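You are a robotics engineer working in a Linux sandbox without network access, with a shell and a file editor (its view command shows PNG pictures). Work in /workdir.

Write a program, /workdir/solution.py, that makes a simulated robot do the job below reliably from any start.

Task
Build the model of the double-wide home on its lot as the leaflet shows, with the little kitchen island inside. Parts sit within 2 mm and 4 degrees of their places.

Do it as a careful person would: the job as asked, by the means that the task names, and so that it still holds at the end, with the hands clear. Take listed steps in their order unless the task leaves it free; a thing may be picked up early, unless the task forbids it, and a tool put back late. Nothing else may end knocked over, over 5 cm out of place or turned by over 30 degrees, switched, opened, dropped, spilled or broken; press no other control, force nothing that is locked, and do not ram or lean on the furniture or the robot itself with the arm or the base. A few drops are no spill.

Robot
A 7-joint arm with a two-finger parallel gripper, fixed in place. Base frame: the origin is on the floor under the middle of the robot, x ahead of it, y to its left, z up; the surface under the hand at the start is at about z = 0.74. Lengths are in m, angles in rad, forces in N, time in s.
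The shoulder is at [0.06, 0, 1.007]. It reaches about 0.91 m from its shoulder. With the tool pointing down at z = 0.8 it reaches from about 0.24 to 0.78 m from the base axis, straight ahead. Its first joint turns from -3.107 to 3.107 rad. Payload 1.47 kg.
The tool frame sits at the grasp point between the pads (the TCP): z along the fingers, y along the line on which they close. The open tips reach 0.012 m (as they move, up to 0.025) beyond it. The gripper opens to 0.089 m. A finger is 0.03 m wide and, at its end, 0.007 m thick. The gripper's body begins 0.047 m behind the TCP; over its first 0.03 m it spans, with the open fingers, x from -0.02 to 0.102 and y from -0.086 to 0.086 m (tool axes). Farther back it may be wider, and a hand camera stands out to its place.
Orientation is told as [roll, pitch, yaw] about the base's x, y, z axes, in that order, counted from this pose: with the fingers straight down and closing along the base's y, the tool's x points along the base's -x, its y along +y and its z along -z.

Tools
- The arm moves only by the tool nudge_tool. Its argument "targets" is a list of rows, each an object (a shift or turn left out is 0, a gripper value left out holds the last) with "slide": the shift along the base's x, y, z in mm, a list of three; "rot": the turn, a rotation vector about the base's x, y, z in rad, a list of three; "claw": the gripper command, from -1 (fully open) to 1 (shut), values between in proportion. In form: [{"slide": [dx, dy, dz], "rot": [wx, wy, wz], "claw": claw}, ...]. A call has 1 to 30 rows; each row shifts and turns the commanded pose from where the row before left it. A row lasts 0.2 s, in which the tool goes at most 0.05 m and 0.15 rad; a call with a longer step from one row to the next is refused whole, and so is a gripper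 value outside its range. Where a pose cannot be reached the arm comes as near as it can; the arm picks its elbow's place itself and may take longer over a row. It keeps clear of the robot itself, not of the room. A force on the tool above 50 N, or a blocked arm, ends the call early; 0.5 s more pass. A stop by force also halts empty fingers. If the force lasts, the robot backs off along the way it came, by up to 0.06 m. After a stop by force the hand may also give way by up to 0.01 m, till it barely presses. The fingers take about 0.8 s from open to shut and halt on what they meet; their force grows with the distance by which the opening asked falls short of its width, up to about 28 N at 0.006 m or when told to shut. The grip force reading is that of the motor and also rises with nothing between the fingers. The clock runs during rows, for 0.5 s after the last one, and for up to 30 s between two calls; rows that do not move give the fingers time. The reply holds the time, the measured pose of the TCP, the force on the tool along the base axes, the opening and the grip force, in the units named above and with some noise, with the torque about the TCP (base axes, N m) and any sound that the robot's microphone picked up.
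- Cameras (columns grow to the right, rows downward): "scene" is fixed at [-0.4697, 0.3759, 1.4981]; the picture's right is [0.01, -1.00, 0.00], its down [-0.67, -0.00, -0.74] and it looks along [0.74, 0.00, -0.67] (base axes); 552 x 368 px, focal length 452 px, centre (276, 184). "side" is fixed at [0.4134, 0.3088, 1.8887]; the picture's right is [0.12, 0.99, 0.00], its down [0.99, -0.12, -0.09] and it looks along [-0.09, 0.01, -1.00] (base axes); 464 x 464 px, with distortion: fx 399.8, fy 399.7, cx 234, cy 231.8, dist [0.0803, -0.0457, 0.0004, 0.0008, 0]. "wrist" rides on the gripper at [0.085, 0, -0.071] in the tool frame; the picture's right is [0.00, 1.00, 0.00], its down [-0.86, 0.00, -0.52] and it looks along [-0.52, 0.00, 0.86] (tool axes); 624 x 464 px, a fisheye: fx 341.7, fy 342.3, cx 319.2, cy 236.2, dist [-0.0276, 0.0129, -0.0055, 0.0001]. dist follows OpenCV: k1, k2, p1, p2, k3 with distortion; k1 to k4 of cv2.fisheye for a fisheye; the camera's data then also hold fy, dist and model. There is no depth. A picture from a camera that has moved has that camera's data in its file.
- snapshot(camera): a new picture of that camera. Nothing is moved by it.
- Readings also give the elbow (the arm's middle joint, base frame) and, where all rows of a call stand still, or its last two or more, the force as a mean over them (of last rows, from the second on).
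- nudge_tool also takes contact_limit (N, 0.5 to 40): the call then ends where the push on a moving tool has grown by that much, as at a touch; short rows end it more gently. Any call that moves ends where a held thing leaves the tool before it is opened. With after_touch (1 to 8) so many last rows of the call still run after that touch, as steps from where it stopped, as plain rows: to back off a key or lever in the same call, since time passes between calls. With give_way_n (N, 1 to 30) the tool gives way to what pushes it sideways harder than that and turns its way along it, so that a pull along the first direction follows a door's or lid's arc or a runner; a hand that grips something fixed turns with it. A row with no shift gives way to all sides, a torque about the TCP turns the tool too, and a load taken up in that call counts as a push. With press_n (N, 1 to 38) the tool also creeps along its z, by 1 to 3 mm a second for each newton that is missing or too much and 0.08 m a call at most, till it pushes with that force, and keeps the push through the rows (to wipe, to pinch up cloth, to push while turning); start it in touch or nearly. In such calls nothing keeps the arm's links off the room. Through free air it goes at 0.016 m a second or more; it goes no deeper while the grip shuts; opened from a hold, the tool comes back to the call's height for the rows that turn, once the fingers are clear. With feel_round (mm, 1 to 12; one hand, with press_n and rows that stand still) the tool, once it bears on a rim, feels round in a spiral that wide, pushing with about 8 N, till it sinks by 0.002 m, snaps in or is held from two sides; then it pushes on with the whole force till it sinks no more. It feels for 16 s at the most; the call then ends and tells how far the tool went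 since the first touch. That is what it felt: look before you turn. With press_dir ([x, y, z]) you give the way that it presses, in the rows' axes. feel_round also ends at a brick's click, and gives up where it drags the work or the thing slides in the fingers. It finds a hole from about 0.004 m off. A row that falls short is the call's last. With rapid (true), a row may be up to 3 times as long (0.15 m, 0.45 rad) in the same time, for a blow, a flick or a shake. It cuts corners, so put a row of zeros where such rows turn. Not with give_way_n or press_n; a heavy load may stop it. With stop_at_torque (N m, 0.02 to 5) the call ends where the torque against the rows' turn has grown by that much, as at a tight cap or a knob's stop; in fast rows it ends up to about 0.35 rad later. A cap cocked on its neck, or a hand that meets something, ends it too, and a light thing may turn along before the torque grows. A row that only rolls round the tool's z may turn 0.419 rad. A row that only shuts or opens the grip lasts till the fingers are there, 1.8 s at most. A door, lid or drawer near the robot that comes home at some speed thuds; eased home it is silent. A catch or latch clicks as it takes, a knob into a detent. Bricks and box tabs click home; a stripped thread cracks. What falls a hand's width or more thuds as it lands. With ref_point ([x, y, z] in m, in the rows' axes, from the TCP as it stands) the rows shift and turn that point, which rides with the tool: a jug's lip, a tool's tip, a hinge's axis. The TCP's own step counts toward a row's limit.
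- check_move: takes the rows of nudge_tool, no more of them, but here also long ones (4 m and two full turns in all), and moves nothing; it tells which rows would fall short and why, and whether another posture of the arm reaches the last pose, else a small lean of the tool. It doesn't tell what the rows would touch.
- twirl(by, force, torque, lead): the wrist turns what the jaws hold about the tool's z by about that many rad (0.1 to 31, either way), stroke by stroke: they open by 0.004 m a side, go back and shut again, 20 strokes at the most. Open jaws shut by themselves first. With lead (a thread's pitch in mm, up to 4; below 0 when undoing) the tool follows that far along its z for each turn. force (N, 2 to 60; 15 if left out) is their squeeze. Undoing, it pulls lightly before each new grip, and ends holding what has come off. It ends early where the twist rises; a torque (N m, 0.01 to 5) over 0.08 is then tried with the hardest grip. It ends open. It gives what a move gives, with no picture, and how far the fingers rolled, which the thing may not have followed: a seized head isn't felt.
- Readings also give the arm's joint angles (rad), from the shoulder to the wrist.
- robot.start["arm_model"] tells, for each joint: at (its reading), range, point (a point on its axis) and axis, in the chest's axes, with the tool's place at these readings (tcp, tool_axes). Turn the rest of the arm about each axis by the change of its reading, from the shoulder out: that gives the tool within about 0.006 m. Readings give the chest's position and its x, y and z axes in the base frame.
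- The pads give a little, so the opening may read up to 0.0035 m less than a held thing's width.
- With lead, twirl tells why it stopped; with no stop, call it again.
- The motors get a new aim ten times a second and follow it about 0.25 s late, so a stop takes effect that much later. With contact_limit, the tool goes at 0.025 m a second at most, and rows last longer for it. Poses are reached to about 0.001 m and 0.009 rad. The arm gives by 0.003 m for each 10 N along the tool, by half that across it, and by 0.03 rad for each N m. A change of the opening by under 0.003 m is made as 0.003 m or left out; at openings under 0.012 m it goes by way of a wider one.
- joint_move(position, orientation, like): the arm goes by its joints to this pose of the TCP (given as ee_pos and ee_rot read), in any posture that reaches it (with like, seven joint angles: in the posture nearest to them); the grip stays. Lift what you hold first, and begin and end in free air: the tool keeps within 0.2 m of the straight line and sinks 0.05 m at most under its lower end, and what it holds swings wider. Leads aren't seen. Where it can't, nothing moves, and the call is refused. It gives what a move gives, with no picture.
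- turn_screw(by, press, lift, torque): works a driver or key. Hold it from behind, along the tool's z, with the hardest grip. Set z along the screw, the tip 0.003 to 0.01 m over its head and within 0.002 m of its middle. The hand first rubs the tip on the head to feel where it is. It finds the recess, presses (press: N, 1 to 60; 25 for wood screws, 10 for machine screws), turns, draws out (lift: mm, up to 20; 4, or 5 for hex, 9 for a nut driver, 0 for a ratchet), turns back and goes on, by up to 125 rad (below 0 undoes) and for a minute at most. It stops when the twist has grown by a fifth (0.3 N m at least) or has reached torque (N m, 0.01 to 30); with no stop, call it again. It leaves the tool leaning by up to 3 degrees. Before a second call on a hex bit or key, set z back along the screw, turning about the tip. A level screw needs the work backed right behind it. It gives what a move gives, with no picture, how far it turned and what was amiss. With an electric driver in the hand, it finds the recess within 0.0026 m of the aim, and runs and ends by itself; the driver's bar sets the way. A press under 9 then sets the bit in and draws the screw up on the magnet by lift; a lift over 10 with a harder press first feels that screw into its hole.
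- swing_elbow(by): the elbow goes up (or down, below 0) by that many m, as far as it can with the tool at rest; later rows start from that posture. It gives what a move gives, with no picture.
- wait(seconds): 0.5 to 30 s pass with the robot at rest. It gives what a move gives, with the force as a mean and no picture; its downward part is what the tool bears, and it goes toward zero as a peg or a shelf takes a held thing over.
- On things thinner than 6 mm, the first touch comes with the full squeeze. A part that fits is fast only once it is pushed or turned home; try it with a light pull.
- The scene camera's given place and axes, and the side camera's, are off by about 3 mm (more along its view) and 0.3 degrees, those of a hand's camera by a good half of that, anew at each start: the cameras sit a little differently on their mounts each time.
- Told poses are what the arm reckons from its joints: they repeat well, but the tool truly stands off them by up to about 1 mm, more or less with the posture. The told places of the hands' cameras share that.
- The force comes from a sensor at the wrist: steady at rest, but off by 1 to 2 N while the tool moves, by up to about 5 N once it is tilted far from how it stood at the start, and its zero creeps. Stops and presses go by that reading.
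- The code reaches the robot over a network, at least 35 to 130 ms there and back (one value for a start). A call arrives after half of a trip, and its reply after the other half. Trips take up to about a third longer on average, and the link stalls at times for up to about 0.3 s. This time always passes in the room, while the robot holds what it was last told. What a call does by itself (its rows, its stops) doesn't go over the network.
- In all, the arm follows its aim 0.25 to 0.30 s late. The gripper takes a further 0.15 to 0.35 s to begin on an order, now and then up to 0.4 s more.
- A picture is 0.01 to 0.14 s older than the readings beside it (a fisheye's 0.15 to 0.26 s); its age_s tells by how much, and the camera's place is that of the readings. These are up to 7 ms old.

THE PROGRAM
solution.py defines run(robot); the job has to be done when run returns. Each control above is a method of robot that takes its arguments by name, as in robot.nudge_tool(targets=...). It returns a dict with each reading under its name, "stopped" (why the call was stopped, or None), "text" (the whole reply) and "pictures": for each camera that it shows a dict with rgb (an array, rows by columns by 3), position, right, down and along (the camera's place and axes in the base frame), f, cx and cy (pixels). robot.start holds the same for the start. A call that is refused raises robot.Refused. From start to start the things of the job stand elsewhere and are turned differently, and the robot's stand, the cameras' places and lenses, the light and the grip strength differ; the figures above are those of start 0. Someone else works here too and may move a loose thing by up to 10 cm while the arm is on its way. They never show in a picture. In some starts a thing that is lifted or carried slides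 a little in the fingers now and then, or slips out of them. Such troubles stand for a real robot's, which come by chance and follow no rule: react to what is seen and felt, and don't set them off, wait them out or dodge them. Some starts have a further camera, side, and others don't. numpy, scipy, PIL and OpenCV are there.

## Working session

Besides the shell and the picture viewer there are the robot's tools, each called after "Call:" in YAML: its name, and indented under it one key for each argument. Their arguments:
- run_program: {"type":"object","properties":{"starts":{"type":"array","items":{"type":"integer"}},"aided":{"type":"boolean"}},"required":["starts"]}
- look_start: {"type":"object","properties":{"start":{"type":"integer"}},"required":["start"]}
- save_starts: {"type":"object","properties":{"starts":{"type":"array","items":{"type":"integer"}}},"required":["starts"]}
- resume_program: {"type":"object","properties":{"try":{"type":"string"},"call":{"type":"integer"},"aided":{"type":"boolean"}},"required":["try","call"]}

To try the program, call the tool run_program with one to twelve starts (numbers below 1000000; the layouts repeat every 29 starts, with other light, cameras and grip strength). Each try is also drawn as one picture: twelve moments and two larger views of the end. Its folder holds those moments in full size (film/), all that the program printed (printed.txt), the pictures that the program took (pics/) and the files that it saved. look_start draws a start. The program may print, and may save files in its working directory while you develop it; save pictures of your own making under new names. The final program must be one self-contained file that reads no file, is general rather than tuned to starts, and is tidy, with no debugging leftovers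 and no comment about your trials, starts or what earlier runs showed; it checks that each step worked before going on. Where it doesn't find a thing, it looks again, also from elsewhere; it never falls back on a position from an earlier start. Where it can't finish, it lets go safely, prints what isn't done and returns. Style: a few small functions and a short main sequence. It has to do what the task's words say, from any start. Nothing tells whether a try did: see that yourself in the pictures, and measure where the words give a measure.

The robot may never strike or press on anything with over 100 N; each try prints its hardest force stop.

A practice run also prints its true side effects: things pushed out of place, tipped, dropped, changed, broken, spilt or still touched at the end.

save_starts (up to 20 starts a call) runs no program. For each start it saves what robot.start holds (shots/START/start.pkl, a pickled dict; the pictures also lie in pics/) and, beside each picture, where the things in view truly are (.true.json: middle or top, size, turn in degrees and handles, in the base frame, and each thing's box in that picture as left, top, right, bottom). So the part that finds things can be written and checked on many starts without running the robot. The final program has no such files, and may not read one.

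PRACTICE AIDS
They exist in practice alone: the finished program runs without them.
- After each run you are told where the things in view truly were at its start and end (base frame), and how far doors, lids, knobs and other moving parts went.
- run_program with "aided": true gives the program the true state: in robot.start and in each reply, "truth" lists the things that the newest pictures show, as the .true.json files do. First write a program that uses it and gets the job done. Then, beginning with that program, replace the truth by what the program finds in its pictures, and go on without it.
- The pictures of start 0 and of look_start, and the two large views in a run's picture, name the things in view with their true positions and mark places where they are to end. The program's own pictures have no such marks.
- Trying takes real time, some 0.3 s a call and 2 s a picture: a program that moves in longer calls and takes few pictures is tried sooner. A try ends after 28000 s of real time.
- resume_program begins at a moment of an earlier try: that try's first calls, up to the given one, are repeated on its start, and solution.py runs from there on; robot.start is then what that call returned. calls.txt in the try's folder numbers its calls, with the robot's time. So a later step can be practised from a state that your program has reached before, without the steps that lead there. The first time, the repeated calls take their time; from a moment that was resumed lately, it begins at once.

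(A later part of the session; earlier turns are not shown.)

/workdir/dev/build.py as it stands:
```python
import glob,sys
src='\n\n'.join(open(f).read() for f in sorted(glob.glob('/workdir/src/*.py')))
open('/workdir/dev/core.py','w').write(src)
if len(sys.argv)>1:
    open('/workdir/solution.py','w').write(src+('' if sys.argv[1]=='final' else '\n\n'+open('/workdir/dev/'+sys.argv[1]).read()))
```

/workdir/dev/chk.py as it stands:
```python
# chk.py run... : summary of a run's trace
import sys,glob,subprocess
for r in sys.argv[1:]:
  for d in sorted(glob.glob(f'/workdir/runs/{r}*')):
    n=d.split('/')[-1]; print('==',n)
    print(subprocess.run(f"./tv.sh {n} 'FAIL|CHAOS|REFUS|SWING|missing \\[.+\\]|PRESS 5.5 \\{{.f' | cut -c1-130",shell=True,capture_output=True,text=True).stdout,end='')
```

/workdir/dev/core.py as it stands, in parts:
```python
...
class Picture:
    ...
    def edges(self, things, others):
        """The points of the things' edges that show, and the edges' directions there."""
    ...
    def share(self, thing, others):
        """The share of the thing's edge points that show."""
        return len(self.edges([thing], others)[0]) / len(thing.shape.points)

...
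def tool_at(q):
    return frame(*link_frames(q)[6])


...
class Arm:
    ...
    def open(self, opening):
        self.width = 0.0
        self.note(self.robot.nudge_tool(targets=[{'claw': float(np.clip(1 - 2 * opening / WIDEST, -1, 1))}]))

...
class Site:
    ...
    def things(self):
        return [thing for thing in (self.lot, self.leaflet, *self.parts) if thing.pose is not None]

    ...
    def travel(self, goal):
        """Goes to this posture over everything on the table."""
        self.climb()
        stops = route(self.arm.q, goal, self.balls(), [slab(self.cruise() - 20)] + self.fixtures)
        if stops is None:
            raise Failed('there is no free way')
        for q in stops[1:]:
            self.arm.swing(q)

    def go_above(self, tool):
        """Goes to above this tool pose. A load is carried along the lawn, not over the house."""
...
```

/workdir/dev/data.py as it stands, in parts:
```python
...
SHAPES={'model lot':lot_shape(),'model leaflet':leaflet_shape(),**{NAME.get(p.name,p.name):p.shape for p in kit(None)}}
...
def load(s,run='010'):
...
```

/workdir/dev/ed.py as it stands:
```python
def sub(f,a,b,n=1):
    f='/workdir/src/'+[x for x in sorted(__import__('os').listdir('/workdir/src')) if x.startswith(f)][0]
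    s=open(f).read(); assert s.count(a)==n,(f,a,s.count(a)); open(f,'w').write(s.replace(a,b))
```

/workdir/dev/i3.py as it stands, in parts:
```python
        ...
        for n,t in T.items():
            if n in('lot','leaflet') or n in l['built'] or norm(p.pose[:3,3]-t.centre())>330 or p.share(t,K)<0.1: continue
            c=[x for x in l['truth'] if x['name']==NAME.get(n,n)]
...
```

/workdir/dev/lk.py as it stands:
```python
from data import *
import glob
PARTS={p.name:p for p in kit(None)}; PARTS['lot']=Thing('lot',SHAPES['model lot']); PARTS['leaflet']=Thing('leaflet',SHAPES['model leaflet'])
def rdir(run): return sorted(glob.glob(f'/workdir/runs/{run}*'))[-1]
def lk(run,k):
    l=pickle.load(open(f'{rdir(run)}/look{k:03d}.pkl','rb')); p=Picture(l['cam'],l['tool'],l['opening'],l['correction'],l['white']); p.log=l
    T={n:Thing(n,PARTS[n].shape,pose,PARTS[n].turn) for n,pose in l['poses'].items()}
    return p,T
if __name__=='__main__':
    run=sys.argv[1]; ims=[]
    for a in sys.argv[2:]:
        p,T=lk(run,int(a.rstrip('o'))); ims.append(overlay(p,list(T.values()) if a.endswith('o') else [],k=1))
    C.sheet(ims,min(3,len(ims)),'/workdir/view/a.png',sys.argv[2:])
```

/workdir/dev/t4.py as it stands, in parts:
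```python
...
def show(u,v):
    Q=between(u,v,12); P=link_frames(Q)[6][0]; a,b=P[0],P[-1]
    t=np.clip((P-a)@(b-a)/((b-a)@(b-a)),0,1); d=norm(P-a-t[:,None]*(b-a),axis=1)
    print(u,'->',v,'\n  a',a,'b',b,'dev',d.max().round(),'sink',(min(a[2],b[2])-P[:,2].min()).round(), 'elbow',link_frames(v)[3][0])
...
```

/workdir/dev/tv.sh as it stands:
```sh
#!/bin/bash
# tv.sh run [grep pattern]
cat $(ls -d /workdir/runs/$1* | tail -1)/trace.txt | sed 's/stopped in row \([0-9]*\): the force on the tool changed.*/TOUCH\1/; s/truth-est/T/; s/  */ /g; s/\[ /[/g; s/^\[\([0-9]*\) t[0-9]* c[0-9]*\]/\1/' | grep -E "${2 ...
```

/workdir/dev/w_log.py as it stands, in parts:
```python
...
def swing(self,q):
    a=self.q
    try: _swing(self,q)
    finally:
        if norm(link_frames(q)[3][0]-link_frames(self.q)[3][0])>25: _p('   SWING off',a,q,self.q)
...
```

```bash
cd /workdir/dev; export OMP_NUM_THREADS=1 OPENBLAS_NUM_THREADS=1; python3 - <<'EOF'
from data import *
for n,s in SHAPES.items(): print(n,len(s.points),s.round.sum(),round(len(s.points)/(len(s.points)-0.9*s.round.sum()),2))
EOF
grep -n "\.share(" ../src/*.py | cut -c1-170; grep -n "between(" ../src/*.py | cut -c1-150
```

```text
model lot 2101 918 1.65
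model leaflet 644 0 1.0
model chassis 1200 0 1.0
grey model section 1431 0 1.0
cream model section 1468 110 1.07
model island 457 0 1.0
chimney roof 1615 0 1.0
cooler roof 1595 0 1.0
ridge cap 1283 200 1.16
model porch 363 0 1.0
model stairway 299 0 1.0
porch canopy 2892 2552 4.86
yard sign 510 0 1.0
model tree 1202 957 3.53
../src/35_find.py:167:    views = sorted(views, key=lambda view: -view.picture.share(thing, known) / norm(view.eye - thing.centre()))[:3]
../src/60_site.py:170:    picture = max(pictures, key=lambda picture: picture.share(site.lot, site.things()))
../src/60_site.py:171:    if picture.share(site.lot, site.things()) > 0.15 and not sight_building(site, picture, site.lot.pose):
../src/60_site.py:180:    share, k = max((picture.share(part, site.things()) * (norm(picture.pose[:3, 3] - part.centre()) < 420), k)
../src/40_arm.py:122:def between(a, b, step):
../src/40_arm.py:148:        if here in done or len(path) > 1 and not is_clear(between(*stops[path[-2:]], 12)).all():
```

```bash
cd /workdir/dev; export OMP_NUM_THREADS=1 OPENBLAS_NUM_THREADS=1; python3 - <<'EOF'
from ed import sub
sub('30', '''        """The share of the thing's edge points that show."""
        return len(self.edges([thing], others)[0]) / len(thing.shape.points)''', '''        """The share of the thing's edge points that show. Of those on round surfaces only a tenth ever can."""
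        return len(self.edges([thing], others)[0]) / (1 - 0.9 * thing.shape.round).sum()''')
sub('60', "picture.share(site.lot, site.things()) > 0.15", "picture.share(site.lot, site.things()) > 0.25")
sub('60', '''        """Goes to this posture over everything on the table."""''', '''        """Goes to this posture over everything on the table. A load goes by short, slow steps, so that it is not flung if it slips."""''')
sub('60', '''        for q in stops[1:]:
            self.arm.swing(q)''', '''        for q in stops[1:]:
            steps = int(norm((tool_at(q) - self.arm.tool)[:3, 3]) / 50) if self.arm.width else 0
            for step in np.linspace(self.arm.q, q, steps + 2)[1:]:
                self.arm.swing(step)''')
EOF
python3 build.py w_log.py; sed -i 's/p.share(t,K)<0.1/n not in ("tree","canopy") or p.share(t,K)<0.1/; s/\[:26\]/[:45]/' i3.py; (timeout 560 python3 i3.py 0 & timeout 560 python3 i3.py 1; wait); python3 - <<'EOF'
import pickle,numpy as np
np.set_printoptions(precision=2,suppress=True,linewidth=170)
R=sum((pickle.load(open(f'/workdir/dev/i3_{k}.pkl','rb')) for k in (0,1)),[])
for n in sorted({r[0] for r in R}):
    t=np.array([r[4:] for r in R if r[0]==n and r[3]==0])
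    print(f'{n:14} true {len(t)} share',np.percentile(t[:,1],[0,10,50,90]),'sup',np.percentile(t[:,2],[0,2,10,50]),'cross',np.percentile(t[:,3],[0,2,10,50]),'moved',np.percentile(t[:,0],[50,90,100]))
EOF
```

```text
canopy         true 276 share [0.11 0.21 0.48 0.66] sup [0.4  0.51 0.66 0.78] cross [0.35 0.5  0.65 0.78] moved [0.48 1.02 2.03]
tree           true 348 share [0.1  0.18 0.39 0.51] sup [0.33 0.44 0.57 0.67] cross [0.34 0.47 0.58 0.69] moved [0.42 0.9  4.21]
```

Call:
run_program:
  starts: [1003,2002,2005,2008,2011,2014,2017,2020,2023]
  aided: true

```text
start 1003: the program ran to its end; ended at 1140 s after 797 calls; force stops 0; side effects: none; picture: runs/041_start1003/film.png
truly, at the start (base frame, m): model lot middle [0.433, 0.033, 0.755], turned -88.0 degrees; model chassis middle [0.474, 0.233, 0.746], turned -4.0 degrees; model chassis middle [0.466, 0.316, 0.746], turned 3.0 degrees; cream model section middle [0.434, 0.415, 0.76], turned -8.0 degrees; grey model section middle [0.5, 0.582, 0.76], turned 97.0 degrees; model island middle [0.651, 0.507, 0.746], turned -19.0 degrees; cooler roof middle [0.462, -0.178, 0.755], turned -2.0 degrees; chimney roof middle [0.468, -0.258, 0.758], turned 0.0 degrees; ridge cap middle [0.495, -0.369, 0.752], turned 32.0 degrees; model porch middle [0.414, 0.584, 0.748], turned -88.0 degrees; model stairway middle [0.599, 0.338, 0.746], turned 63.0 degrees; porch canopy middle [0.638, -0.389, 0.768], turned 50.0 degrees; model tree middle [0.664, -0.302, 0.778], turned -16.0 degrees; yard sign middle [0.671, -0.204, 0.758], turned 72.0 degrees; model leaflet middle [0.638, 0.092, 0.89], turned -90.0 degrees; wide window middle [0.756, 0.1, 1.085], slid to -0.0 (shut 0.0, open 0.3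)
truly, at the end (base frame, m): model lot middle [0.433, 0.033, 0.755], turned -88.0 degrees; model chassis middle [0.5, 0.035, 0.758], turned 92.0 degrees; model chassis middle [0.446, 0.034, 0.758], turned 92.0 degrees; cream model section middle [0.446, 0.034, 0.784], turned -88.0 degrees; grey model section middle [0.501, 0.035, 0.784], turned 92.0 degrees; model island middle [0.444, 0.074, 0.775], turned -88.0 degrees; cooler roof middle [0.444, 0.033, 0.813], turned -88.0 degrees; chimney roof middle [0.503, 0.035, 0.816], turned 92.0 degrees; ridge cap middle [0.474, 0.034, 0.819], turned -88.0 degrees; model porch middle [0.398, 0.002, 0.76], turned 92.0 degrees; model stairway middle [0.365, 0.0, 0.758], turned -88.0 degrees; porch canopy middle [0.398, 0.002, 0.78], turned 92.0 degrees; model tree middle [0.365, 0.136, 0.79], turned -74.0 degrees; yard sign middle [0.347, 0.076, 0.77], turned -88.0 degrees; model leaflet middle [0.638, 0.092, 0.89], turned -90.0 degrees; wide window middle [0.756, 0.1, 1.085], slid to -0.0 (shut 0.0, open 0.3)
truly, parts that move: wide window slides from 0 (shut) to 300 (open) mm: -0 at the start, -0 to -0 on the way, -0 at the end
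front chassis: the front chassis is not where it was
island: it slipped out of the fingers
chimney roof: it slipped out of the fingers

start 2002: the program ran to its end; ended at 921 s after 693 calls; force stops 0; side effects: none; picture: runs/041_start2002/film.png
truly, at the start (base frame, m): model lot middle [0.351, -0.064, 0.755], turned -83.0 degrees; model chassis middle [0.372, 0.151, 0.746], turned 0.0 degrees; model chassis middle [0.35, 0.23, 0.746], turned 0.0 degrees; cream model section middle [0.311, 0.306, 0.76], turned -180.0 degrees; grey model section middle [0.357, 0.397, 0.76], turned 0.0 degrees; model island middle [0.408, 0.463, 0.746], turned -81.0 degrees; cooler roof middle [0.409, -0.272, 0.755], turned -1.0 degrees; chimney roof middle [0.35, -0.356, 0.758], turned 0.0 degrees; ridge cap middle [0.358, -0.501, 0.752], turned 93.0 degrees; model porch middle [0.52, 0.407, 0.748], turned -59.0 degrees; model stairway middle [0.47, 0.324, 0.746], turned 127.0 degrees; porch canopy middle [0.48, -0.433, 0.768], turned -36.0 degrees; model tree middle [0.548, -0.44, 0.778], turned 90.0 degrees; yard sign middle [0.246, -0.423, 0.758], turned 150.0 degrees; model leaflet middle [0.54, 0.011, 0.89], turned -90.0 degrees; wide window middle [0.656, 0.0, 1.085], slid to -0.0 (shut 0.0, open 0.3)
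truly, at the end (base frame, m): model lot middle [0.351, -0.064, 0.755], turned -83.0 degrees; model chassis middle [0.418, -0.055, 0.758], turned -83.0 degrees; model chassis middle [0.363, -0.062, 0.758], turned -83.0 degrees; cream model section middle [0.364, -0.062, 0.784], turned -83.0 degrees; grey model section middle [0.418, -0.055, 0.784], turned 97.0 degrees; model island middle [0.359, -0.022, 0.775], turned -83.0 degrees; cooler roof middle [0.362, -0.062, 0.813], turned -83.0 degrees; chimney roof middle [0.421, -0.054, 0.816], turned 97.0 degrees; ridge cap middle [0.392, -0.058, 0.819], turned 97.0 degrees; model porch middle [0.319, -0.097, 0.76], turned 97.0 degrees; model stairway middle [0.286, -0.101, 0.758], turned -83.0 degrees; porch canopy middle [0.319, -0.098, 0.78], turned -83.0 degrees; model tree middle [0.274, 0.033, 0.79], turned 120.0 degrees; yard sign middle [0.261, -0.029, 0.77], turned -83.0 degrees; model leaflet middle [0.54, 0.011, 0.89], turned -90.0 degrees; wide window middle [0.656, 0.0, 1.085], slid to -0.0 (shut 0.0, open 0.3)
truly, parts that move: wide window slides from 0 (shut) to 300 (open) mm: -0 at the start, -0 to -0 on the way, -0 at the end

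start 2005: the program ran to its end; ended at 946 s after 678 calls; force stops 0; side effects: none; picture: runs/041_start2005/film.png
truly, at the start (base frame, m): model lot middle [0.449, 0.048, 0.755], turned -84.0 degrees; model chassis middle [0.434, 0.259, 0.746], turned 1.0 degrees; model chassis middle [0.449, 0.364, 0.746], turned -8.0 degrees; cream model section middle [0.361, 0.521, 0.76], turned -95.0 degrees; grey model section middle [0.472, 0.565, 0.76], turned 96.0 degrees; model island middle [0.66, 0.538, 0.746], turned 142.0 degrees; cooler roof middle [0.459, -0.16, 0.755], turned 2.0 degrees; chimney roof middle [0.43, -0.247, 0.758], turned 4.0 degrees; ridge cap middle [0.422, -0.35, 0.752], turned 10.0 degrees; model porch middle [0.613, 0.41, 0.748], turned -122.0 degrees; model stairway middle [0.56, 0.486, 0.746], turned -3.0 degrees; porch canopy middle [0.646, -0.173, 0.768], turned -92.0 degrees; model tree middle [0.585, -0.288, 0.778], turned -77.0 degrees; yard sign middle [0.608, -0.228, 0.758], turned -1.0 degrees; model leaflet middle [0.639, 0.098, 0.89], turned -90.0 degrees; wide window middle [0.756, 0.1, 1.085], slid to -0.0 (shut 0.0, open 0.3)
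truly, at the end (base frame, m): model lot middle [0.45, 0.047, 0.755], turned -84.0 degrees; model chassis middle [0.517, 0.054, 0.758], turned 96.0 degrees; model chassis middle [0.462, 0.049, 0.758], turned -84.0 degrees; cream model section middle [0.462, 0.048, 0.784], turned -84.0 degrees; grey model section middle [0.517, 0.053, 0.784], turned 96.0 degrees; model island middle [0.458, 0.088, 0.775], turned -84.0 degrees; cooler roof middle [0.46, 0.047, 0.813], turned -84.0 degrees; chimney roof middle [0.519, 0.053, 0.816], turned 96.0 degrees; ridge cap middle [0.49, 0.05, 0.819], turned -84.0 degrees; model porch middle [0.417, 0.014, 0.76], turned -84.0 degrees; model stairway middle [0.384, 0.011, 0.758], turned -84.0 degrees; porch canopy middle [0.418, 0.014, 0.78], turned 96.0 degrees; model tree middle [0.374, 0.145, 0.79], turned 59.0 degrees; yard sign middle [0.361, 0.084, 0.77], turned 95.0 degrees; model leaflet middle [0.639, 0.098, 0.89], turned -90.0 degrees; wide window middle [0.756, 0.1, 1.085], slid to -0.0 (shut 0.0, open 0.3)
truly, parts that move: wide window slides from 0 (shut) to 300 (open) mm: -0 at the start, -0 to -0 on the way, -0 at the end

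start 2008: the program ran to its end; ended at 1456 s after 963 calls; force stops 0; side effects: none; picture: runs/041_start2008/film.png
truly, at the start (base frame, m): model lot middle [0.334, 0.038, 0.755], turned -93.0 degrees; model chassis middle [0.327, 0.235, 0.746], turned 0.0 degrees; model chassis middle [0.336, 0.319, 0.746], turned -7.0 degrees; cream model section middle [0.371, 0.424, 0.76], turned 0.0 degrees; grey model section middle [0.343, 0.501, 0.76], turned -1.0 degrees; model island middle [0.509, 0.531, 0.746], turned -86.0 degrees; cooler roof middle [0.338, -0.166, 0.755], turned 2.0 degrees; chimney roof middle [0.35, -0.256, 0.758], turned 0.0 degrees; ridge cap middle [0.301, -0.4, 0.752], turned -93.0 degrees; model porch middle [0.529, 0.41, 0.748], turned -171.0 degrees; model stairway middle [0.375, 0.563, 0.746], turned 25.0 degrees; porch canopy middle [0.539, -0.224, 0.768], turned 98.0 degrees; model tree middle [0.468, -0.376, 0.778], turned -72.0 degrees; yard sign middle [0.367, -0.362, 0.758], turned -61.0 degrees; model leaflet middle [0.532, 0.103, 0.89], turned -88.0 degrees; wide window middle [0.656, 0.1, 1.085], slid to -0.0 (shut 0.0, open 0.3)
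truly, at the end (base frame, m): model lot middle [0.334, 0.038, 0.755], turned -93.0 degrees; model chassis middle [0.402, 0.034, 0.758], turned -93.0 degrees; model chassis middle [0.347, 0.038, 0.758], turned -94.0 degrees; cream model section middle [0.347, 0.038, 0.784], turned -93.0 degrees; grey model section middle [0.402, 0.034, 0.784], turned 87.0 degrees; model island middle [0.349, 0.077, 0.775], turned -93.0 degrees; cooler roof middle [0.345, 0.038, 0.813], turned -93.0 degrees; chimney roof middle [0.404, 0.035, 0.816], turned 87.0 degrees; ridge cap middle [0.376, 0.037, 0.819], turned 87.0 degrees; model porch middle [0.297, 0.01, 0.76], turned -93.0 degrees; model stairway middle [0.264, 0.012, 0.758], turned -93.0 degrees; porch canopy middle [0.297, 0.011, 0.78], turned -93.0 degrees; model tree middle [0.276, 0.147, 0.79], turned -77.0 degrees; yard sign middle [0.252, 0.088, 0.77], turned -93.0 degrees; model leaflet middle [0.536, 0.101, 0.89], turned -89.0 degrees; wide window middle [0.656, 0.1, 1.085], slid to -0.0 (shut 0.0, open 0.3)
truly, parts that move: wide window slides from 0 (shut) to 300 (open) mm: -0 at the start, -0 to -0 on the way, -0 at the end
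back chassis: it slipped out of the fingers
grey section: it slipped out of the fingers
island: it slipped out of the fingers
chimney roof: there is no free way
stairway: the stairway is not where it was
sign: it slipped out of the fingers

start 2011: the program ran to its end; ended at 1040 s after 707 calls; force stops 0; side effects: none; picture: runs/041_start2011/film.png
truly, at the start (base frame, m): model lot middle [0.403, -0.009, 0.755], turned -86.0 degrees; model chassis middle [0.415, 0.2, 0.746], turned 1.0 degrees; model chassis middle [0.382, 0.271, 0.746], turned 1.0 degrees; cream model section middle [0.387, 0.354, 0.76], turned -1.0 degrees; grey model section middle [0.393, 0.449, 0.76], turned -5.0 degrees; model island middle [0.562, 0.371, 0.746], turned 166.0 degrees; cooler roof middle [0.378, -0.214, 0.755], turned 0.0 degrees; chimney roof middle [0.405, -0.333, 0.758], turned 5.0 degrees; ridge cap middle [0.455, -0.408, 0.752], turned 5.0 degrees; model porch middle [0.558, 0.47, 0.748], turned -149.0 degrees; model stairway middle [0.616, 0.372, 0.746], turned 109.0 degrees; porch canopy middle [0.611, -0.199, 0.768], turned 7.0 degrees; model tree middle [0.618, -0.254, 0.778], turned 12.0 degrees; yard sign middle [0.602, -0.345, 0.758], turned 105.0 degrees; model leaflet middle [0.589, 0.042, 0.89], turned -90.0 degrees; wide window middle [0.706, 0.05, 1.085], slid to -0.0 (shut 0.0, open 0.3)
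truly, at the end (base frame, m): model lot middle [0.403, -0.01, 0.755], turned -86.0 degrees; model chassis middle [0.471, -0.005, 0.758], turned -86.0 degrees; model chassis middle [0.416, -0.01, 0.758], turned -86.0 degrees; cream model section middle [0.416, -0.01, 0.784], turned -86.0 degrees; grey model section middle [0.471, -0.006, 0.784], turned 94.0 degrees; model island middle [0.414, 0.03, 0.775], turned -86.0 degrees; cooler roof middle [0.415, -0.01, 0.813], turned -86.0 degrees; chimney roof middle [0.474, -0.006, 0.816], turned 94.0 degrees; ridge cap middle [0.445, -0.007, 0.819], turned -86.0 degrees; model porch middle [0.369, -0.043, 0.76], turned 94.0 degrees; model stairway middle [0.337, -0.045, 0.758], turned -86.0 degrees; porch canopy middle [0.369, -0.043, 0.78], turned -86.0 degrees; model tree middle [0.332, 0.09, 0.79], turned 158.0 degrees; yard sign middle [0.316, 0.029, 0.77], turned -86.0 degrees; model leaflet middle [0.589, 0.042, 0.89], turned -90.0 degrees; wide window middle [0.706, 0.05, 1.085], slid to -0.0 (shut 0.0, open 0.3)
truly, parts that move: wide window slides from 0 (shut) to 300 (open) mm: -0 at the start, -0 to -0 on the way, -0 at the end
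front chassis: the cream section is not where it was

start 2014: the program ran to its end; ended at 1124 s after 819 calls; force stops 0; side effects: none; picture: runs/041_start2014/film.png
truly, at the start (base frame, m): model lot middle [0.397, 0.003, 0.755], turned -97.0 degrees; model chassis middle [0.4, 0.202, 0.746], turned 0.0 degrees; model chassis middle [0.382, 0.274, 0.746], turned -6.0 degrees; cream model section middle [0.387, 0.376, 0.76], turned -10.0 degrees; grey model section middle [0.422, 0.533, 0.76], turned -4.0 degrees; model island middle [0.346, 0.454, 0.746], turned 37.0 degrees; cooler roof middle [0.418, -0.208, 0.755], turned -1.0 degrees; chimney roof middle [0.422, -0.301, 0.758], turned -8.0 degrees; ridge cap middle [0.419, -0.385, 0.752], turned -4.0 degrees; model porch middle [0.565, 0.314, 0.748], turned -90.0 degrees; model stairway middle [0.547, 0.397, 0.746], turned 73.0 degrees; porch canopy middle [0.598, -0.232, 0.768], turned -84.0 degrees; model tree middle [0.582, -0.302, 0.778], turned -72.0 degrees; yard sign middle [0.57, -0.41, 0.758], turned -180.0 degrees; model leaflet middle [0.584, 0.059, 0.89], turned -90.0 degrees; wide window middle [0.706, 0.05, 1.085], slid to -0.0 (shut 0.0, open 0.3)
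truly, at the end (base frame, m): model lot middle [0.398, 0.003, 0.755], turned -97.0 degrees; model chassis middle [0.465, -0.006, 0.758], turned -97.0 degrees; model chassis middle [0.411, 0.001, 0.758], turned -97.0 degrees; cream model section middle [0.411, 0.001, 0.784], turned -96.0 degrees; grey model section middle [0.465, -0.005, 0.784], turned 83.0 degrees; model island middle [0.415, 0.041, 0.775], turned -97.0 degrees; cooler roof middle [0.409, 0.001, 0.813], turned -97.0 degrees; chimney roof middle [0.468, -0.006, 0.816], turned 83.0 degrees; ridge cap middle [0.439, -0.003, 0.819], turned -97.0 degrees; model porch middle [0.359, -0.023, 0.76], turned 84.0 degrees; model stairway middle [0.327, -0.019, 0.758], turned -97.0 degrees; porch canopy middle [0.359, -0.023, 0.78], turned 84.0 degrees; model tree middle [0.346, 0.114, 0.79], turned 174.0 degrees; yard sign middle [0.319, 0.057, 0.77], turned 83.0 degrees; model leaflet middle [0.584, 0.059, 0.89], turned -90.0 degrees; wide window middle [0.706, 0.05, 1.085], slid to -0.0 (shut 0.0, open 0.3)
truly, parts that move: wide window slides from 0 (shut) to 300 (open) mm: -0 at the start, -0 to -0 on the way, -0 at the end
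ridge cap: it slipped out of the fingers

start 2017: the program ran to its end; ended at 1452 s after 1159 calls; force stops 0; side effects: none; picture: runs/041_start2017/film.png
truly, at the start (base frame, m): model lot middle [0.405, 0.241, 0.755], turned -42.0 degrees; model chassis middle [0.261, 0.396, 0.746], turned 42.0 degrees; model chassis middle [0.19, 0.43, 0.746], turned 45.0 degrees; cream model section middle [0.146, 0.5, 0.76], turned 47.0 degrees; grey model section middle [0.073, 0.546, 0.76], turned 44.0 degrees; model island middle [0.189, 0.689, 0.746], turned -31.0 degrees; cooler roof middle [0.549, 0.084, 0.755], turned 46.0 degrees; chimney roof middle [0.619, 0.02, 0.758], turned 47.0 degrees; ridge cap middle [0.672, -0.03, 0.752], turned -133.0 degrees; model porch middle [0.047, 0.647, 0.748], turned 77.0 degrees; model stairway middle [0.237, 0.614, 0.746], turned -47.0 degrees; porch canopy middle [0.826, 0.048, 0.768], turned 65.0 degrees; model tree middle [0.683, 0.224, 0.778], turned -73.0 degrees; yard sign middle [0.743, 0.101, 0.758], turned 20.0 degrees; model leaflet middle [0.493, 0.41, 0.89], turned -45.0 degrees; wide window middle [0.57, 0.499, 1.085], slid to -0.0 (shut 0.0, open 0.3)
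truly, at the end (base frame, m): model lot middle [0.405, 0.241, 0.755], turned -42.0 degrees; model chassis middle [0.45, 0.292, 0.758], turned -42.0 degrees; model chassis middle [0.413, 0.251, 0.758], turned -42.0 degrees; cream model section middle [0.414, 0.251, 0.784], turned -42.0 degrees; grey model section middle [0.45, 0.292, 0.784], turned 138.0 degrees; model island middle [0.384, 0.278, 0.775], turned 138.0 degrees; cooler roof middle [0.412, 0.249, 0.813], turned -42.0 degrees; chimney roof middle [0.452, 0.294, 0.816], turned 138.0 degrees; ridge cap middle [0.433, 0.272, 0.819], turned 138.0 degrees; model porch middle [0.403, 0.194, 0.76], turned -42.0 degrees; model stairway middle [0.382, 0.17, 0.758], turned -43.0 degrees; porch canopy middle [0.403, 0.194, 0.78], turned 138.0 degrees; model tree middle [0.283, 0.264, 0.79], turned -22.0 degrees; yard sign middle [0.315, 0.209, 0.77], turned 138.0 degrees; model leaflet middle [0.493, 0.41, 0.89], turned -45.0 degrees; wide window middle [0.57, 0.499, 1.085], slid to -0.0 (shut 0.0, open 0.3)
truly, parts that move: wide window slides from 0 (shut) to 300 (open) mm: -0 at the start, -0 to -0 on the way, -0 at the end
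front chassis: the cream section is not where it was
cream section: it slipped out of the fingers
tree: it slipped out of the fingers

start 2020: the program ran to its end; ended at 3202 s after 2233 calls; force stops 0; side effects: none; picture: runs/041_start2020/film.png
truly, at the start (base frame, m): model lot middle [0.329, -0.016, 0.755], turned -89.0 degrees; model chassis middle [0.332, 0.21, 0.746], turned -1.0 degrees; model chassis middle [0.394, 0.282, 0.746], turned 1.0 degrees; cream model section middle [0.378, 0.372, 0.76], turned 13.0 degrees; grey model section middle [0.369, 0.503, 0.76], turned -163.0 degrees; model island middle [0.502, 0.457, 0.746], turned 84.0 degrees; cooler roof middle [0.346, -0.218, 0.755], turned 3.0 degrees; chimney roof middle [0.338, -0.298, 0.758], turned 0.0 degrees; ridge cap middle [0.331, -0.382, 0.752], turned -9.0 degrees; model porch middle [0.535, 0.356, 0.748], turned -93.0 degrees; model stairway middle [0.548, 0.431, 0.746], turned -43.0 degrees; porch canopy middle [0.518, -0.331, 0.768], turned 71.0 degrees; model tree middle [0.57, -0.429, 0.778], turned -165.0 degrees; yard sign middle [0.482, -0.247, 0.758], turned 83.0 degrees; model leaflet middle [0.524, 0.031, 0.89], turned -90.0 degrees; wide window middle [0.656, 0.05, 1.085], slid to -0.0 (shut 0.0, open 0.3)
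truly, at the end (base frame, m): model lot middle [0.33, -0.016, 0.755], turned -89.0 degrees; model chassis middle [0.397, -0.015, 0.758], turned 91.0 degrees; model chassis middle [0.342, -0.016, 0.758], turned -89.0 degrees; cream model section middle [0.343, -0.016, 0.784], turned -89.0 degrees; grey model section middle [0.398, -0.015, 0.784], turned 91.0 degrees; model island middle [0.342, 0.024, 0.775], turned 91.0 degrees; cooler roof middle [0.341, -0.016, 0.813], turned -89.0 degrees; chimney roof middle [0.4, -0.014, 0.816], turned 91.0 degrees; ridge cap middle [0.371, -0.015, 0.819], turned 91.0 degrees; model porch middle [0.295, -0.047, 0.76], turned -89.0 degrees; model stairway middle [0.262, -0.047, 0.758], turned -89.0 degrees; porch canopy middle [0.295, -0.047, 0.78], turned 91.0 degrees; model tree middle [0.263, 0.088, 0.79], turned -4.0 degrees; yard sign middle [0.244, 0.028, 0.77], turned -89.0 degrees; model leaflet middle [0.524, 0.031, 0.89], turned -90.0 degrees; wide window middle [0.656, 0.05, 1.085], slid to -0.0 (shut 0.0, open 0.3)
truly, parts that move: wide window slides from 0 (shut) to 300 (open) mm: -0 at the start, -0 to -0 on the way, -0 at the end
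island: it slipped out of the fingers
island: the stairway is not where it was
island: the island is not where it was
island: it slipped out of the fingers
cooler roof: it slipped out of the fingers
porch: it is not seen to sit in its seat

start 2023: the program ran to its end; ended at 1305 s after 848 calls; force stops 0; side effects: none; picture: runs/041_start2023/film.png
truly, at the start (base frame, m): model lot middle [0.324, 0.317, 0.755], turned -41.0 degrees; model chassis middle [0.166, 0.451, 0.746], turned 40.0 degrees; model chassis middle [0.087, 0.501, 0.746], turned 47.0 degrees; cream model section middle [0.061, 0.572, 0.76], turned 45.0 degrees; grey model section middle [0.028, 0.666, 0.76], turned -134.0 degrees; model island middle [0.263, 0.689, 0.746], turned 132.0 degrees; cooler roof middle [0.481, 0.157, 0.755], turned 44.0 degrees; chimney roof middle [0.547, 0.086, 0.758], turned 43.0 degrees; ridge cap middle [0.582, 0.016, 0.752], turned -139.0 degrees; model porch middle [0.22, 0.662, 0.748], turned -46.0 degrees; model stairway middle [0.169, 0.703, 0.746], turned -81.0 degrees; porch canopy middle [0.624, 0.243, 0.768], turned -132.0 degrees; model tree middle [0.742, 0.184, 0.778], turned 128.0 degrees; yard sign middle [0.695, 0.226, 0.758], turned -88.0 degrees; model leaflet middle [0.422, 0.481, 0.89], turned -45.0 degrees; wide window middle [0.499, 0.57, 1.085], slid to -0.0 (shut 0.0, open 0.3)
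truly, at the end (base frame, m): model lot middle [0.327, 0.314, 0.755], turned -42.0 degrees; model chassis middle [0.372, 0.365, 0.758], turned -42.0 degrees; model chassis middle [0.335, 0.324, 0.758], turned -42.0 degrees; cream model section middle [0.335, 0.323, 0.784], turned -42.0 degrees; grey model section middle [0.372, 0.365, 0.784], turned 138.0 degrees; model island middle [0.306, 0.35, 0.775], turned 139.0 degrees; cooler roof middle [0.334, 0.322, 0.813], turned -41.0 degrees; chimney roof middle [0.373, 0.367, 0.816], turned 138.0 degrees; ridge cap middle [0.354, 0.345, 0.819], turned -42.0 degrees; model porch middle [0.326, 0.267, 0.76], turned 138.0 degrees; model stairway middle [0.304, 0.243, 0.758], turned -42.0 degrees; porch canopy middle [0.326, 0.267, 0.78], turned -42.0 degrees; model tree middle [0.205, 0.336, 0.79], turned -156.0 degrees; yard sign middle [0.237, 0.281, 0.77], turned -41.0 degrees; model leaflet middle [0.422, 0.48, 0.89], turned -45.0 degrees; wide window middle [0.499, 0.57, 1.085], slid to -0.0 (shut 0.0, open 0.3)
truly, parts that move: wide window slides from 0 (shut) to 300 (open) mm: -0 at the start, -0 to -0 on the way, -0 at the end
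stairway: it slipped out of the fingers
sign: it slipped out of the fingers
```

```bash
cd /workdir/dev; python3 chk.py 041 | grep -v SWING
```

```text
== 041_start1003
66 PRESS 5.5 {'feel_round': 4} from 16.6 to -0.3 [-0.4 -0.1]
81 FAILED the front chassis is not where it was
276 FAILED it slipped out of the fingers
370 FAILED it slipped out of the fingers
576 PRESS 5.5 {'feel_round': 4} from 6.5 to -0.5 [-1.1 0.4]
== 041_start2002
615 PRESS 5.5 {'feel_round': 4} from 6.5 to -1.5 [0.3 -1.6]
665 PRESS 5.5 {'feel_round': 4} from 5.8 to 0.2 [-0.8 -1.3]
== 041_start2005
158 PRESS 5.5 {'feel_round': 4} from 5.2 to -0.7 [-1.4 -1.1]
278 PRESS 5.5 {'feel_round': 4} from 4.8 to -0.4 [-1. -1.1]
499 PRESS 5.5 {'feel_round': 4} from 6.3 to -0.7 [-1.1 -0.1]
== 041_start2008
46 FAILED it slipped out of the fingers
176 FAILED it slipped out of the fingers
335 FAILED it slipped out of the fingers
378 FAILED there is no free way
574 FAILED the stairway is not where it was
730 FAILED it slipped out of the fingers
895 PRESS 5.5 {'feel_round': 4} from 5.8 to -2.0 [0.7 -2.1]
942 PRESS 5.5 {'feel_round': 4} from 6.8 to 0.4 [-0.1 -1.2]
== 041_start2011
82 FAILED the cream section is not where it was
249 PRESS 5.5 {'feel_round': 4} from 5.3 to 0.4 [-0.4 -1.3]
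640 PRESS 5.5 {'feel_round': 4} from 6.1 to -0.7 [-0.7 -0.1]
== 041_start2014
404 FAILED it slipped out of the fingers
567 PRESS 5.5 {'feel_round': 4} from 7.8 to -0.2 [-1.2 1.8]
== 041_start2017
109 FAILED the cream section is not where it was
288 FAILED it slipped out of the fingers
708 PRESS 5.5 {'feel_round': 4} from 6.3 to -0.1 [-1.2 -0.2]
851 FAILED it slipped out of the fingers
1126 PRESS 5.5 {'feel_round': 4} from 8.2 to 0.2 [-1.2 -2.9]
== 041_start2020
247 PRESS 5.5 {'feel_round': 4} from 5.4 to 0.3 [-1. -0.4]
275 FAILED it slipped out of the fingers
706 FAILED the stairway is not where it was
1169 FAILED the island is not where it was
1593 FAILED it slipped out of the fingers
1759 FAILED it slipped out of the fingers
1844 PRESS 5.5 {'feel_round': 4} from 8.0 to 0.1 [-0.3 0.6]
1947 PRESS 5.5 {'feel_round': 4} from 6.7 to -0.8 [-0.7 0.4]
1953 FAILED it is not seen to sit in its seat
1982 FAILED there is no free way
2149 PRESS 5.5 {'feel_round': 4} from 6.6 to -1.4 [-0.6 -1.7]
== 041_start2023
156 PRESS 5.5 {'feel_round': 4} from 3.4 to 3.3 [0.6 -2.7]
164 PRESS 5.5 {'feel_round': 4} from 5.6 to 0.5 [0.9 -3.1]
413 PRESS 5.5 {'feel_round': 4} from 4.6 to -0.5 [0.4 -1.8]
495 PRESS 5.5 {'feel_round': 4} from 8.3 to 0.0 [-1.6 0.9]
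609 FAILED it slipped out of the fingers
713 PRESS 5.5 {'feel_round': 4} from 14.9 to -0.4 [-0.4 -1.1]
748 FAILED it slipped out of the fingers
825 PRESS 5.5 {'feel_round': 4} from 5.8 to 0.2 [-0.9 -0.5]
```

```bash
cd /workdir/dev; for r in 031 032 033 034 035 039 041; do n=$(ls -d ../runs/$r* | wc -l); f=$(cat ../runs/$r*/trace.txt | grep -c "PRESS 5.5 {'feel"); s=$(cat ../runs/$r*/trace.txt | grep -c "FAILED it slipped"); echo $r runs $n feel $f slips $s; done
python3 - <<'EOF'
import pickle,glob,numpy as np
last=None
for f in sorted(glob.glob('/workdir/runs/041_start2008/look*.pkl')):
    l=pickle.load(open(f,'rb'))
    t=[(x['centre'],x['yaw']) for x in l['truth'] if x['name']=='model leaflet']
    if t and t!=last: print(f[-7:-4],l['by'],t); last=t
EOF
./tv.sh 041_start2020 'FAIL|SIGHT|PLAN|STOCKED|DRAG' | sed -n '/PLAN island/,/PLAN chimney/p' | cut -c1-130 | awk '!/SIGHT/ || /T \[ ?-?[0-9]\.[0-9]* -?[0-9]\./ || $4>0.25'
```

```text
031 runs 6 feel 16 slips 1
032 runs 10 feel 32 slips 2
033 runs 12 feel 24 slips 9
034 runs 2 feel 3 slips 4
035 runs 1 feel 0 slips 0
039 runs 2 feel 2 slips 2
041 runs 9 feel 24 slips 14
000 look_at [([0.532, 0.103, 0.89], -88.0)]
090 sight [([0.533, 0.102, 0.89], -89.0)]
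091 sight [([0.536, 0.101, 0.89], -89.0)]
253 PLAN island 1.9 w35.9 at [-0. 0. 28.4] lean 0/0 skew [0. -0. -0.] head 90 to [0. 0. 1.] [341. 23. 769.]
275 FAILED it slipped out of the fingers
290 SIGHT island 0.30 T [0.2 -0. -0.8] yaw -0.7 tilt 180/175
321 SIGHT island 0.33 T [0.1 0.3 0.1] yaw -0.3 tilt 180/176
337 SIGHT island 0.33 T [0.2 0.4 -0.5] yaw 0.6 tilt 180/175
368 SIGHT island 0.34 T [0.4 0.3 -0.8] yaw 0.2 tilt 180/177
387 SIGHT island 0.39 T [0.4 0.4 -0.3] yaw 1.0 tilt 180/178
418 SIGHT island 0.33 T [0.1 0.4 0.2] yaw -0.2 tilt 180/176
441 SIGHT island 0.36 T [-0.7 -0.5 0.4] yaw 0.0 tilt 180/173
474 SIGHT island 0.35 T [0.1 0.5 0.3] yaw -0.1 tilt 180/176
576 SIGHT island 0.27 T [74. 711.2 -11.3] yaw -5.4 tilt 180/95
693 STOCKED ['island'] missing []
693 PLAN island inf 
693 PLAN island inf 
693 PLAN island inf 
693 PLAN island 1.6 w12.9 at [0. 0. -17.] lean 4/0 skew [0. 0. 0.] head 180 to [-0. 0. -1.] [319. 402. 754.]
706 FAILED the stairway is not where it was
726 SIGHT stairway 0.66 T [0.9 0.7 1. ] yaw -0.3 tilt 0/1
752 SIGHT stairway 0.67 T [0.5 0.6 0.2] yaw -0.2 tilt 0/1
752 STOCKED ['island'] missing []
752 PLAN island inf 
752 PLAN island inf 
752 PLAN island 10.6 w35.9 at [-0. 9.7 -16.8] lean 34/63 skew [-0. -0. 0.] head 90 to [0. 1. 0.] [286. 422. 747.]
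752 DRAG c0.3 lean 0 [-479.2 40.8] [-0.3 -30. ]
790 SIGHT island 0.26 T [-36.4 -62.4 -2.6] yaw 75.2 tilt 180/4
811 SIGHT island 0.32 T [1.2 1.1 0.6] yaw 0.5 tilt 180/175
825 SIGHT island 0.34 T [-0.4 0.5 0.4] yaw 0.0 tilt 180/175
849 SIGHT island 0.32 T [0.3 0.7 0.6] yaw -0.8 tilt 180/180
866 SIGHT island 0.35 T [-0.5 0.8 -0.7] yaw -0.2 tilt 180/173
890 SIGHT island 0.33 T [0.2 0.6 -0. ] yaw 0.2 tilt 180/179
913 SIGHT island 0.36 T [0.6 1.3 -0.9] yaw 0.4 tilt 180/175
941 SIGHT island 0.30 T [0.7 0.8 0.3] yaw -0.8 tilt 180/178
1128 STOCKED ['island'] missing []
1128 PLAN island inf 
1128 PLAN island inf 
1128 PLAN island 9.5 w35.9 at [-0. 18.3 -13. ] lean 59/32 skew [-0. 0. 0.] head -90 to [-0. 1. 0.] [279. 428. 747.]
1159 PLAN island inf 
1159 PLAN island inf 
1159 PLAN island 9.5 w35.9 at [-0. 18.3 -13. ] lean 59/33 skew [-0. 0. 0.] head -90 to [-0. 1. 0.] [405. 327. 746.]
1169 FAILED the island is not where it was
1185 SIGHT island 0.32 T [0.1 0.9 -0.2] yaw 0.6 tilt 180/179
1209 SIGHT island 0.32 T [0.2 0.9 0.2] yaw -0.3 tilt 180/178
1223 SIGHT island 0.35 T [-0.6 0.5 0.3] yaw 0.3 tilt 180/175
1247 SIGHT island 0.34 T [0.1 0.7 0.3] yaw -0.2 tilt 180/179
1263 SIGHT island 0.33 T [0.4 0.9 -1.7] yaw 2.5 tilt 180/174
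1288 SIGHT island 0.31 T [0.3 0.9 0.4] yaw -0.5 tilt 180/179
1311 SIGHT island 0.35 T [0.5 1.3 -0.9] yaw 0.5 tilt 180/175
1339 SIGHT island 0.32 T [0.2 0.6 0.5] yaw -0.9 tilt 180/180
1528 STOCKED ['island'] missing []
1528 PLAN island inf 
1528 PLAN island inf 
1528 PLAN island 11.8 w12.9 at [-10.5 -0. -18.5] lean 41/55 skew [-9. 0. 7.] head 180 to [-1. 0. 0.1] [395. 338. 757.]
1561 PLAN island inf 
1561 PLAN island 5.2 w12.9 at [-18.1 0. 28.4] lean 35/50 skew [-0. 0. 0.] head 0 to [-0. 0. 1.] [400. 343. 740.]
1593 FAILED it slipped out of the fingers
1612 SIGHT island 0.61 T [0.4 1. 0.5] yaw 0.2 tilt 0/2
1637 SIGHT island 0.64 T [0.3 1. 0.4] yaw 0.3 tilt 0/1
1637 STOCKED ['island'] missing []
1637 PLAN island 1.9 w35.9 at [-0. 0. 28.4] lean 0/0 skew [0. -0. -0.] head 90 to [0. -0. 1.] [341. 24. 770.]
1690 PLAN chimney roof 1.5 w14.0 at [-0. -6. 48.1] lean 0/0 skew [0. -0. -0.] head 90 to [-0. -0. 1.] [397. -16. 798.]
```

```bash
cd /workdir; ls; ls src dev; wc -l src/*.py; grep -n "sure" src/*.py | head -40
```

```text
dev
pics
runs
shots
solution.py
src
start0
view
dev:
R.pkl
X29.pkl
X30.pkl
X36.pkl
X41.pkl
X43.pkl
X50.pkl
X55.pkl
__pycache__
arm.py
arm2.py
build.py
cam.py
chk.py
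core.py
core_old.py
data.py
ed.py
ends.py
f1.py
f2.py
f3.py
fit2.py
fitdim.py
g1.py
g2.py
g3.py
gr.py
h1.py
h2.py
h3.py
h4.py
h5.py
h6.py
h7.py
he11.npy
i1.py
i2.py
i3.py
i3_0.pkl
i3_1.pkl
i4.py
kin.py
leaf.py
lk.py
mktruth.py
models.py
moved.py
ov.py
p1.py
p2.py
p3.py
p4.py
p5.py
p6.py
par.sh
q.py
rect.py
rim.py
rim2.py
rim3.py
s_fine.py
s_survey.py
s_under.py
seq.py
show.py
src_v1
src_v2
src_v3
src_v4
t1.py
t10.py
t11.py
t12.py
t13.py
t14.py
t15.py
t16.py
t17.py
t18.py
t19.py
t2.py
t20.py
t21.py
t22.py
t23.py
t24.py
t25.py
t26.py
t27.py
t28.py
t29.py
t3.py
t30.py
t31.py
t32.py
t33.py
t34.py
t35.py
t4.py
t5.py
t6.py
t7.py
t8.py
t9.py
tr.py
truth.pkl
tv.sh
v.py
vis.py
w_avg.py
w_drag.py
w_log.py
w_res.py
w_tmp.py
x_feel.py
zoom.py

src:
00_head.py
10_geometry.py
20_kit.py
30_vision.py
35_find.py
40_arm.py
50_plan.py
60_site.py
70_job.py
   28 src/00_head.py
  210 src/10_geometry.py
  164 src/20_kit.py
  180 src/30_vision.py
  208 src/35_find.py
  226 src/40_arm.py
  197 src/50_plan.py
  262 src/60_site.py
  272 src/70_job.py
 1747 total
src/00_head.py:3:Every part is known by its shape and is found and measured by its edges in the wrist camera's
src/10_geometry.py:109:    A sighting of the shape counts from the score sure on.
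src/10_geometry.py:112:    def __init__(self, solids, outlines=(), coat=(), marks=(), step=2.0, sure=0.35):
src/10_geometry.py:113:        self.solids, self.step, self.sure = [Solid(corners) for corners in solids], step, sure
src/20_kit.py:23:    return Shape([block(144.3, 106.7, 0, 11.2)] + pegs, [concrete, driveway], marks=[(GRASS, lawn)], step=3, sure=0.34)
src/20_kit.py:31:    return Shape([board], [on_board((78, 14), (170, 14), (170, 81), (78, 81))], marks=[(PAPER, paper)], step=5, sure=0.42)
src/20_kit.py:54:    """The high edge is at +y, and the cooler or chimney measures 2x by 2y."""
src/20_kit.py:87:    return Shape([block(27.7, 15.25, 47.5, 56)] + posts, coat=(TEAL, 48), step=1.5, sure=0.3)
src/20_kit.py:99:    return Shape(solids, coat=(LEAF, 24), sure=0.2)
src/35_find.py:201:        if wanted and score > seen.shape.sure and all(max(intrusion(seen, [other]), intrusion(other, [seen])) < 1 for other in known):
src/60_site.py:138:    """Finds the lot, the leaflet and the parts, and measures how the camera sits on the hand."""
src/60_site.py:215:    """Looks in the pictures for a part that may lie anyhow, and makes sure of it in finer ones. Returns its best sighting."""
src/60_site.py:218:    if score > part.shape.sure / 2:
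src/60_site.py:222:    if score > part.shape.sure:
src/60_site.py:239:        if part.pose is None and score > 0.78 * part.shape.sure:
src/70_job.py:70:    """Measures how the held part sits in the fingers, where it may have slid, and tells whether it is still about there.
```

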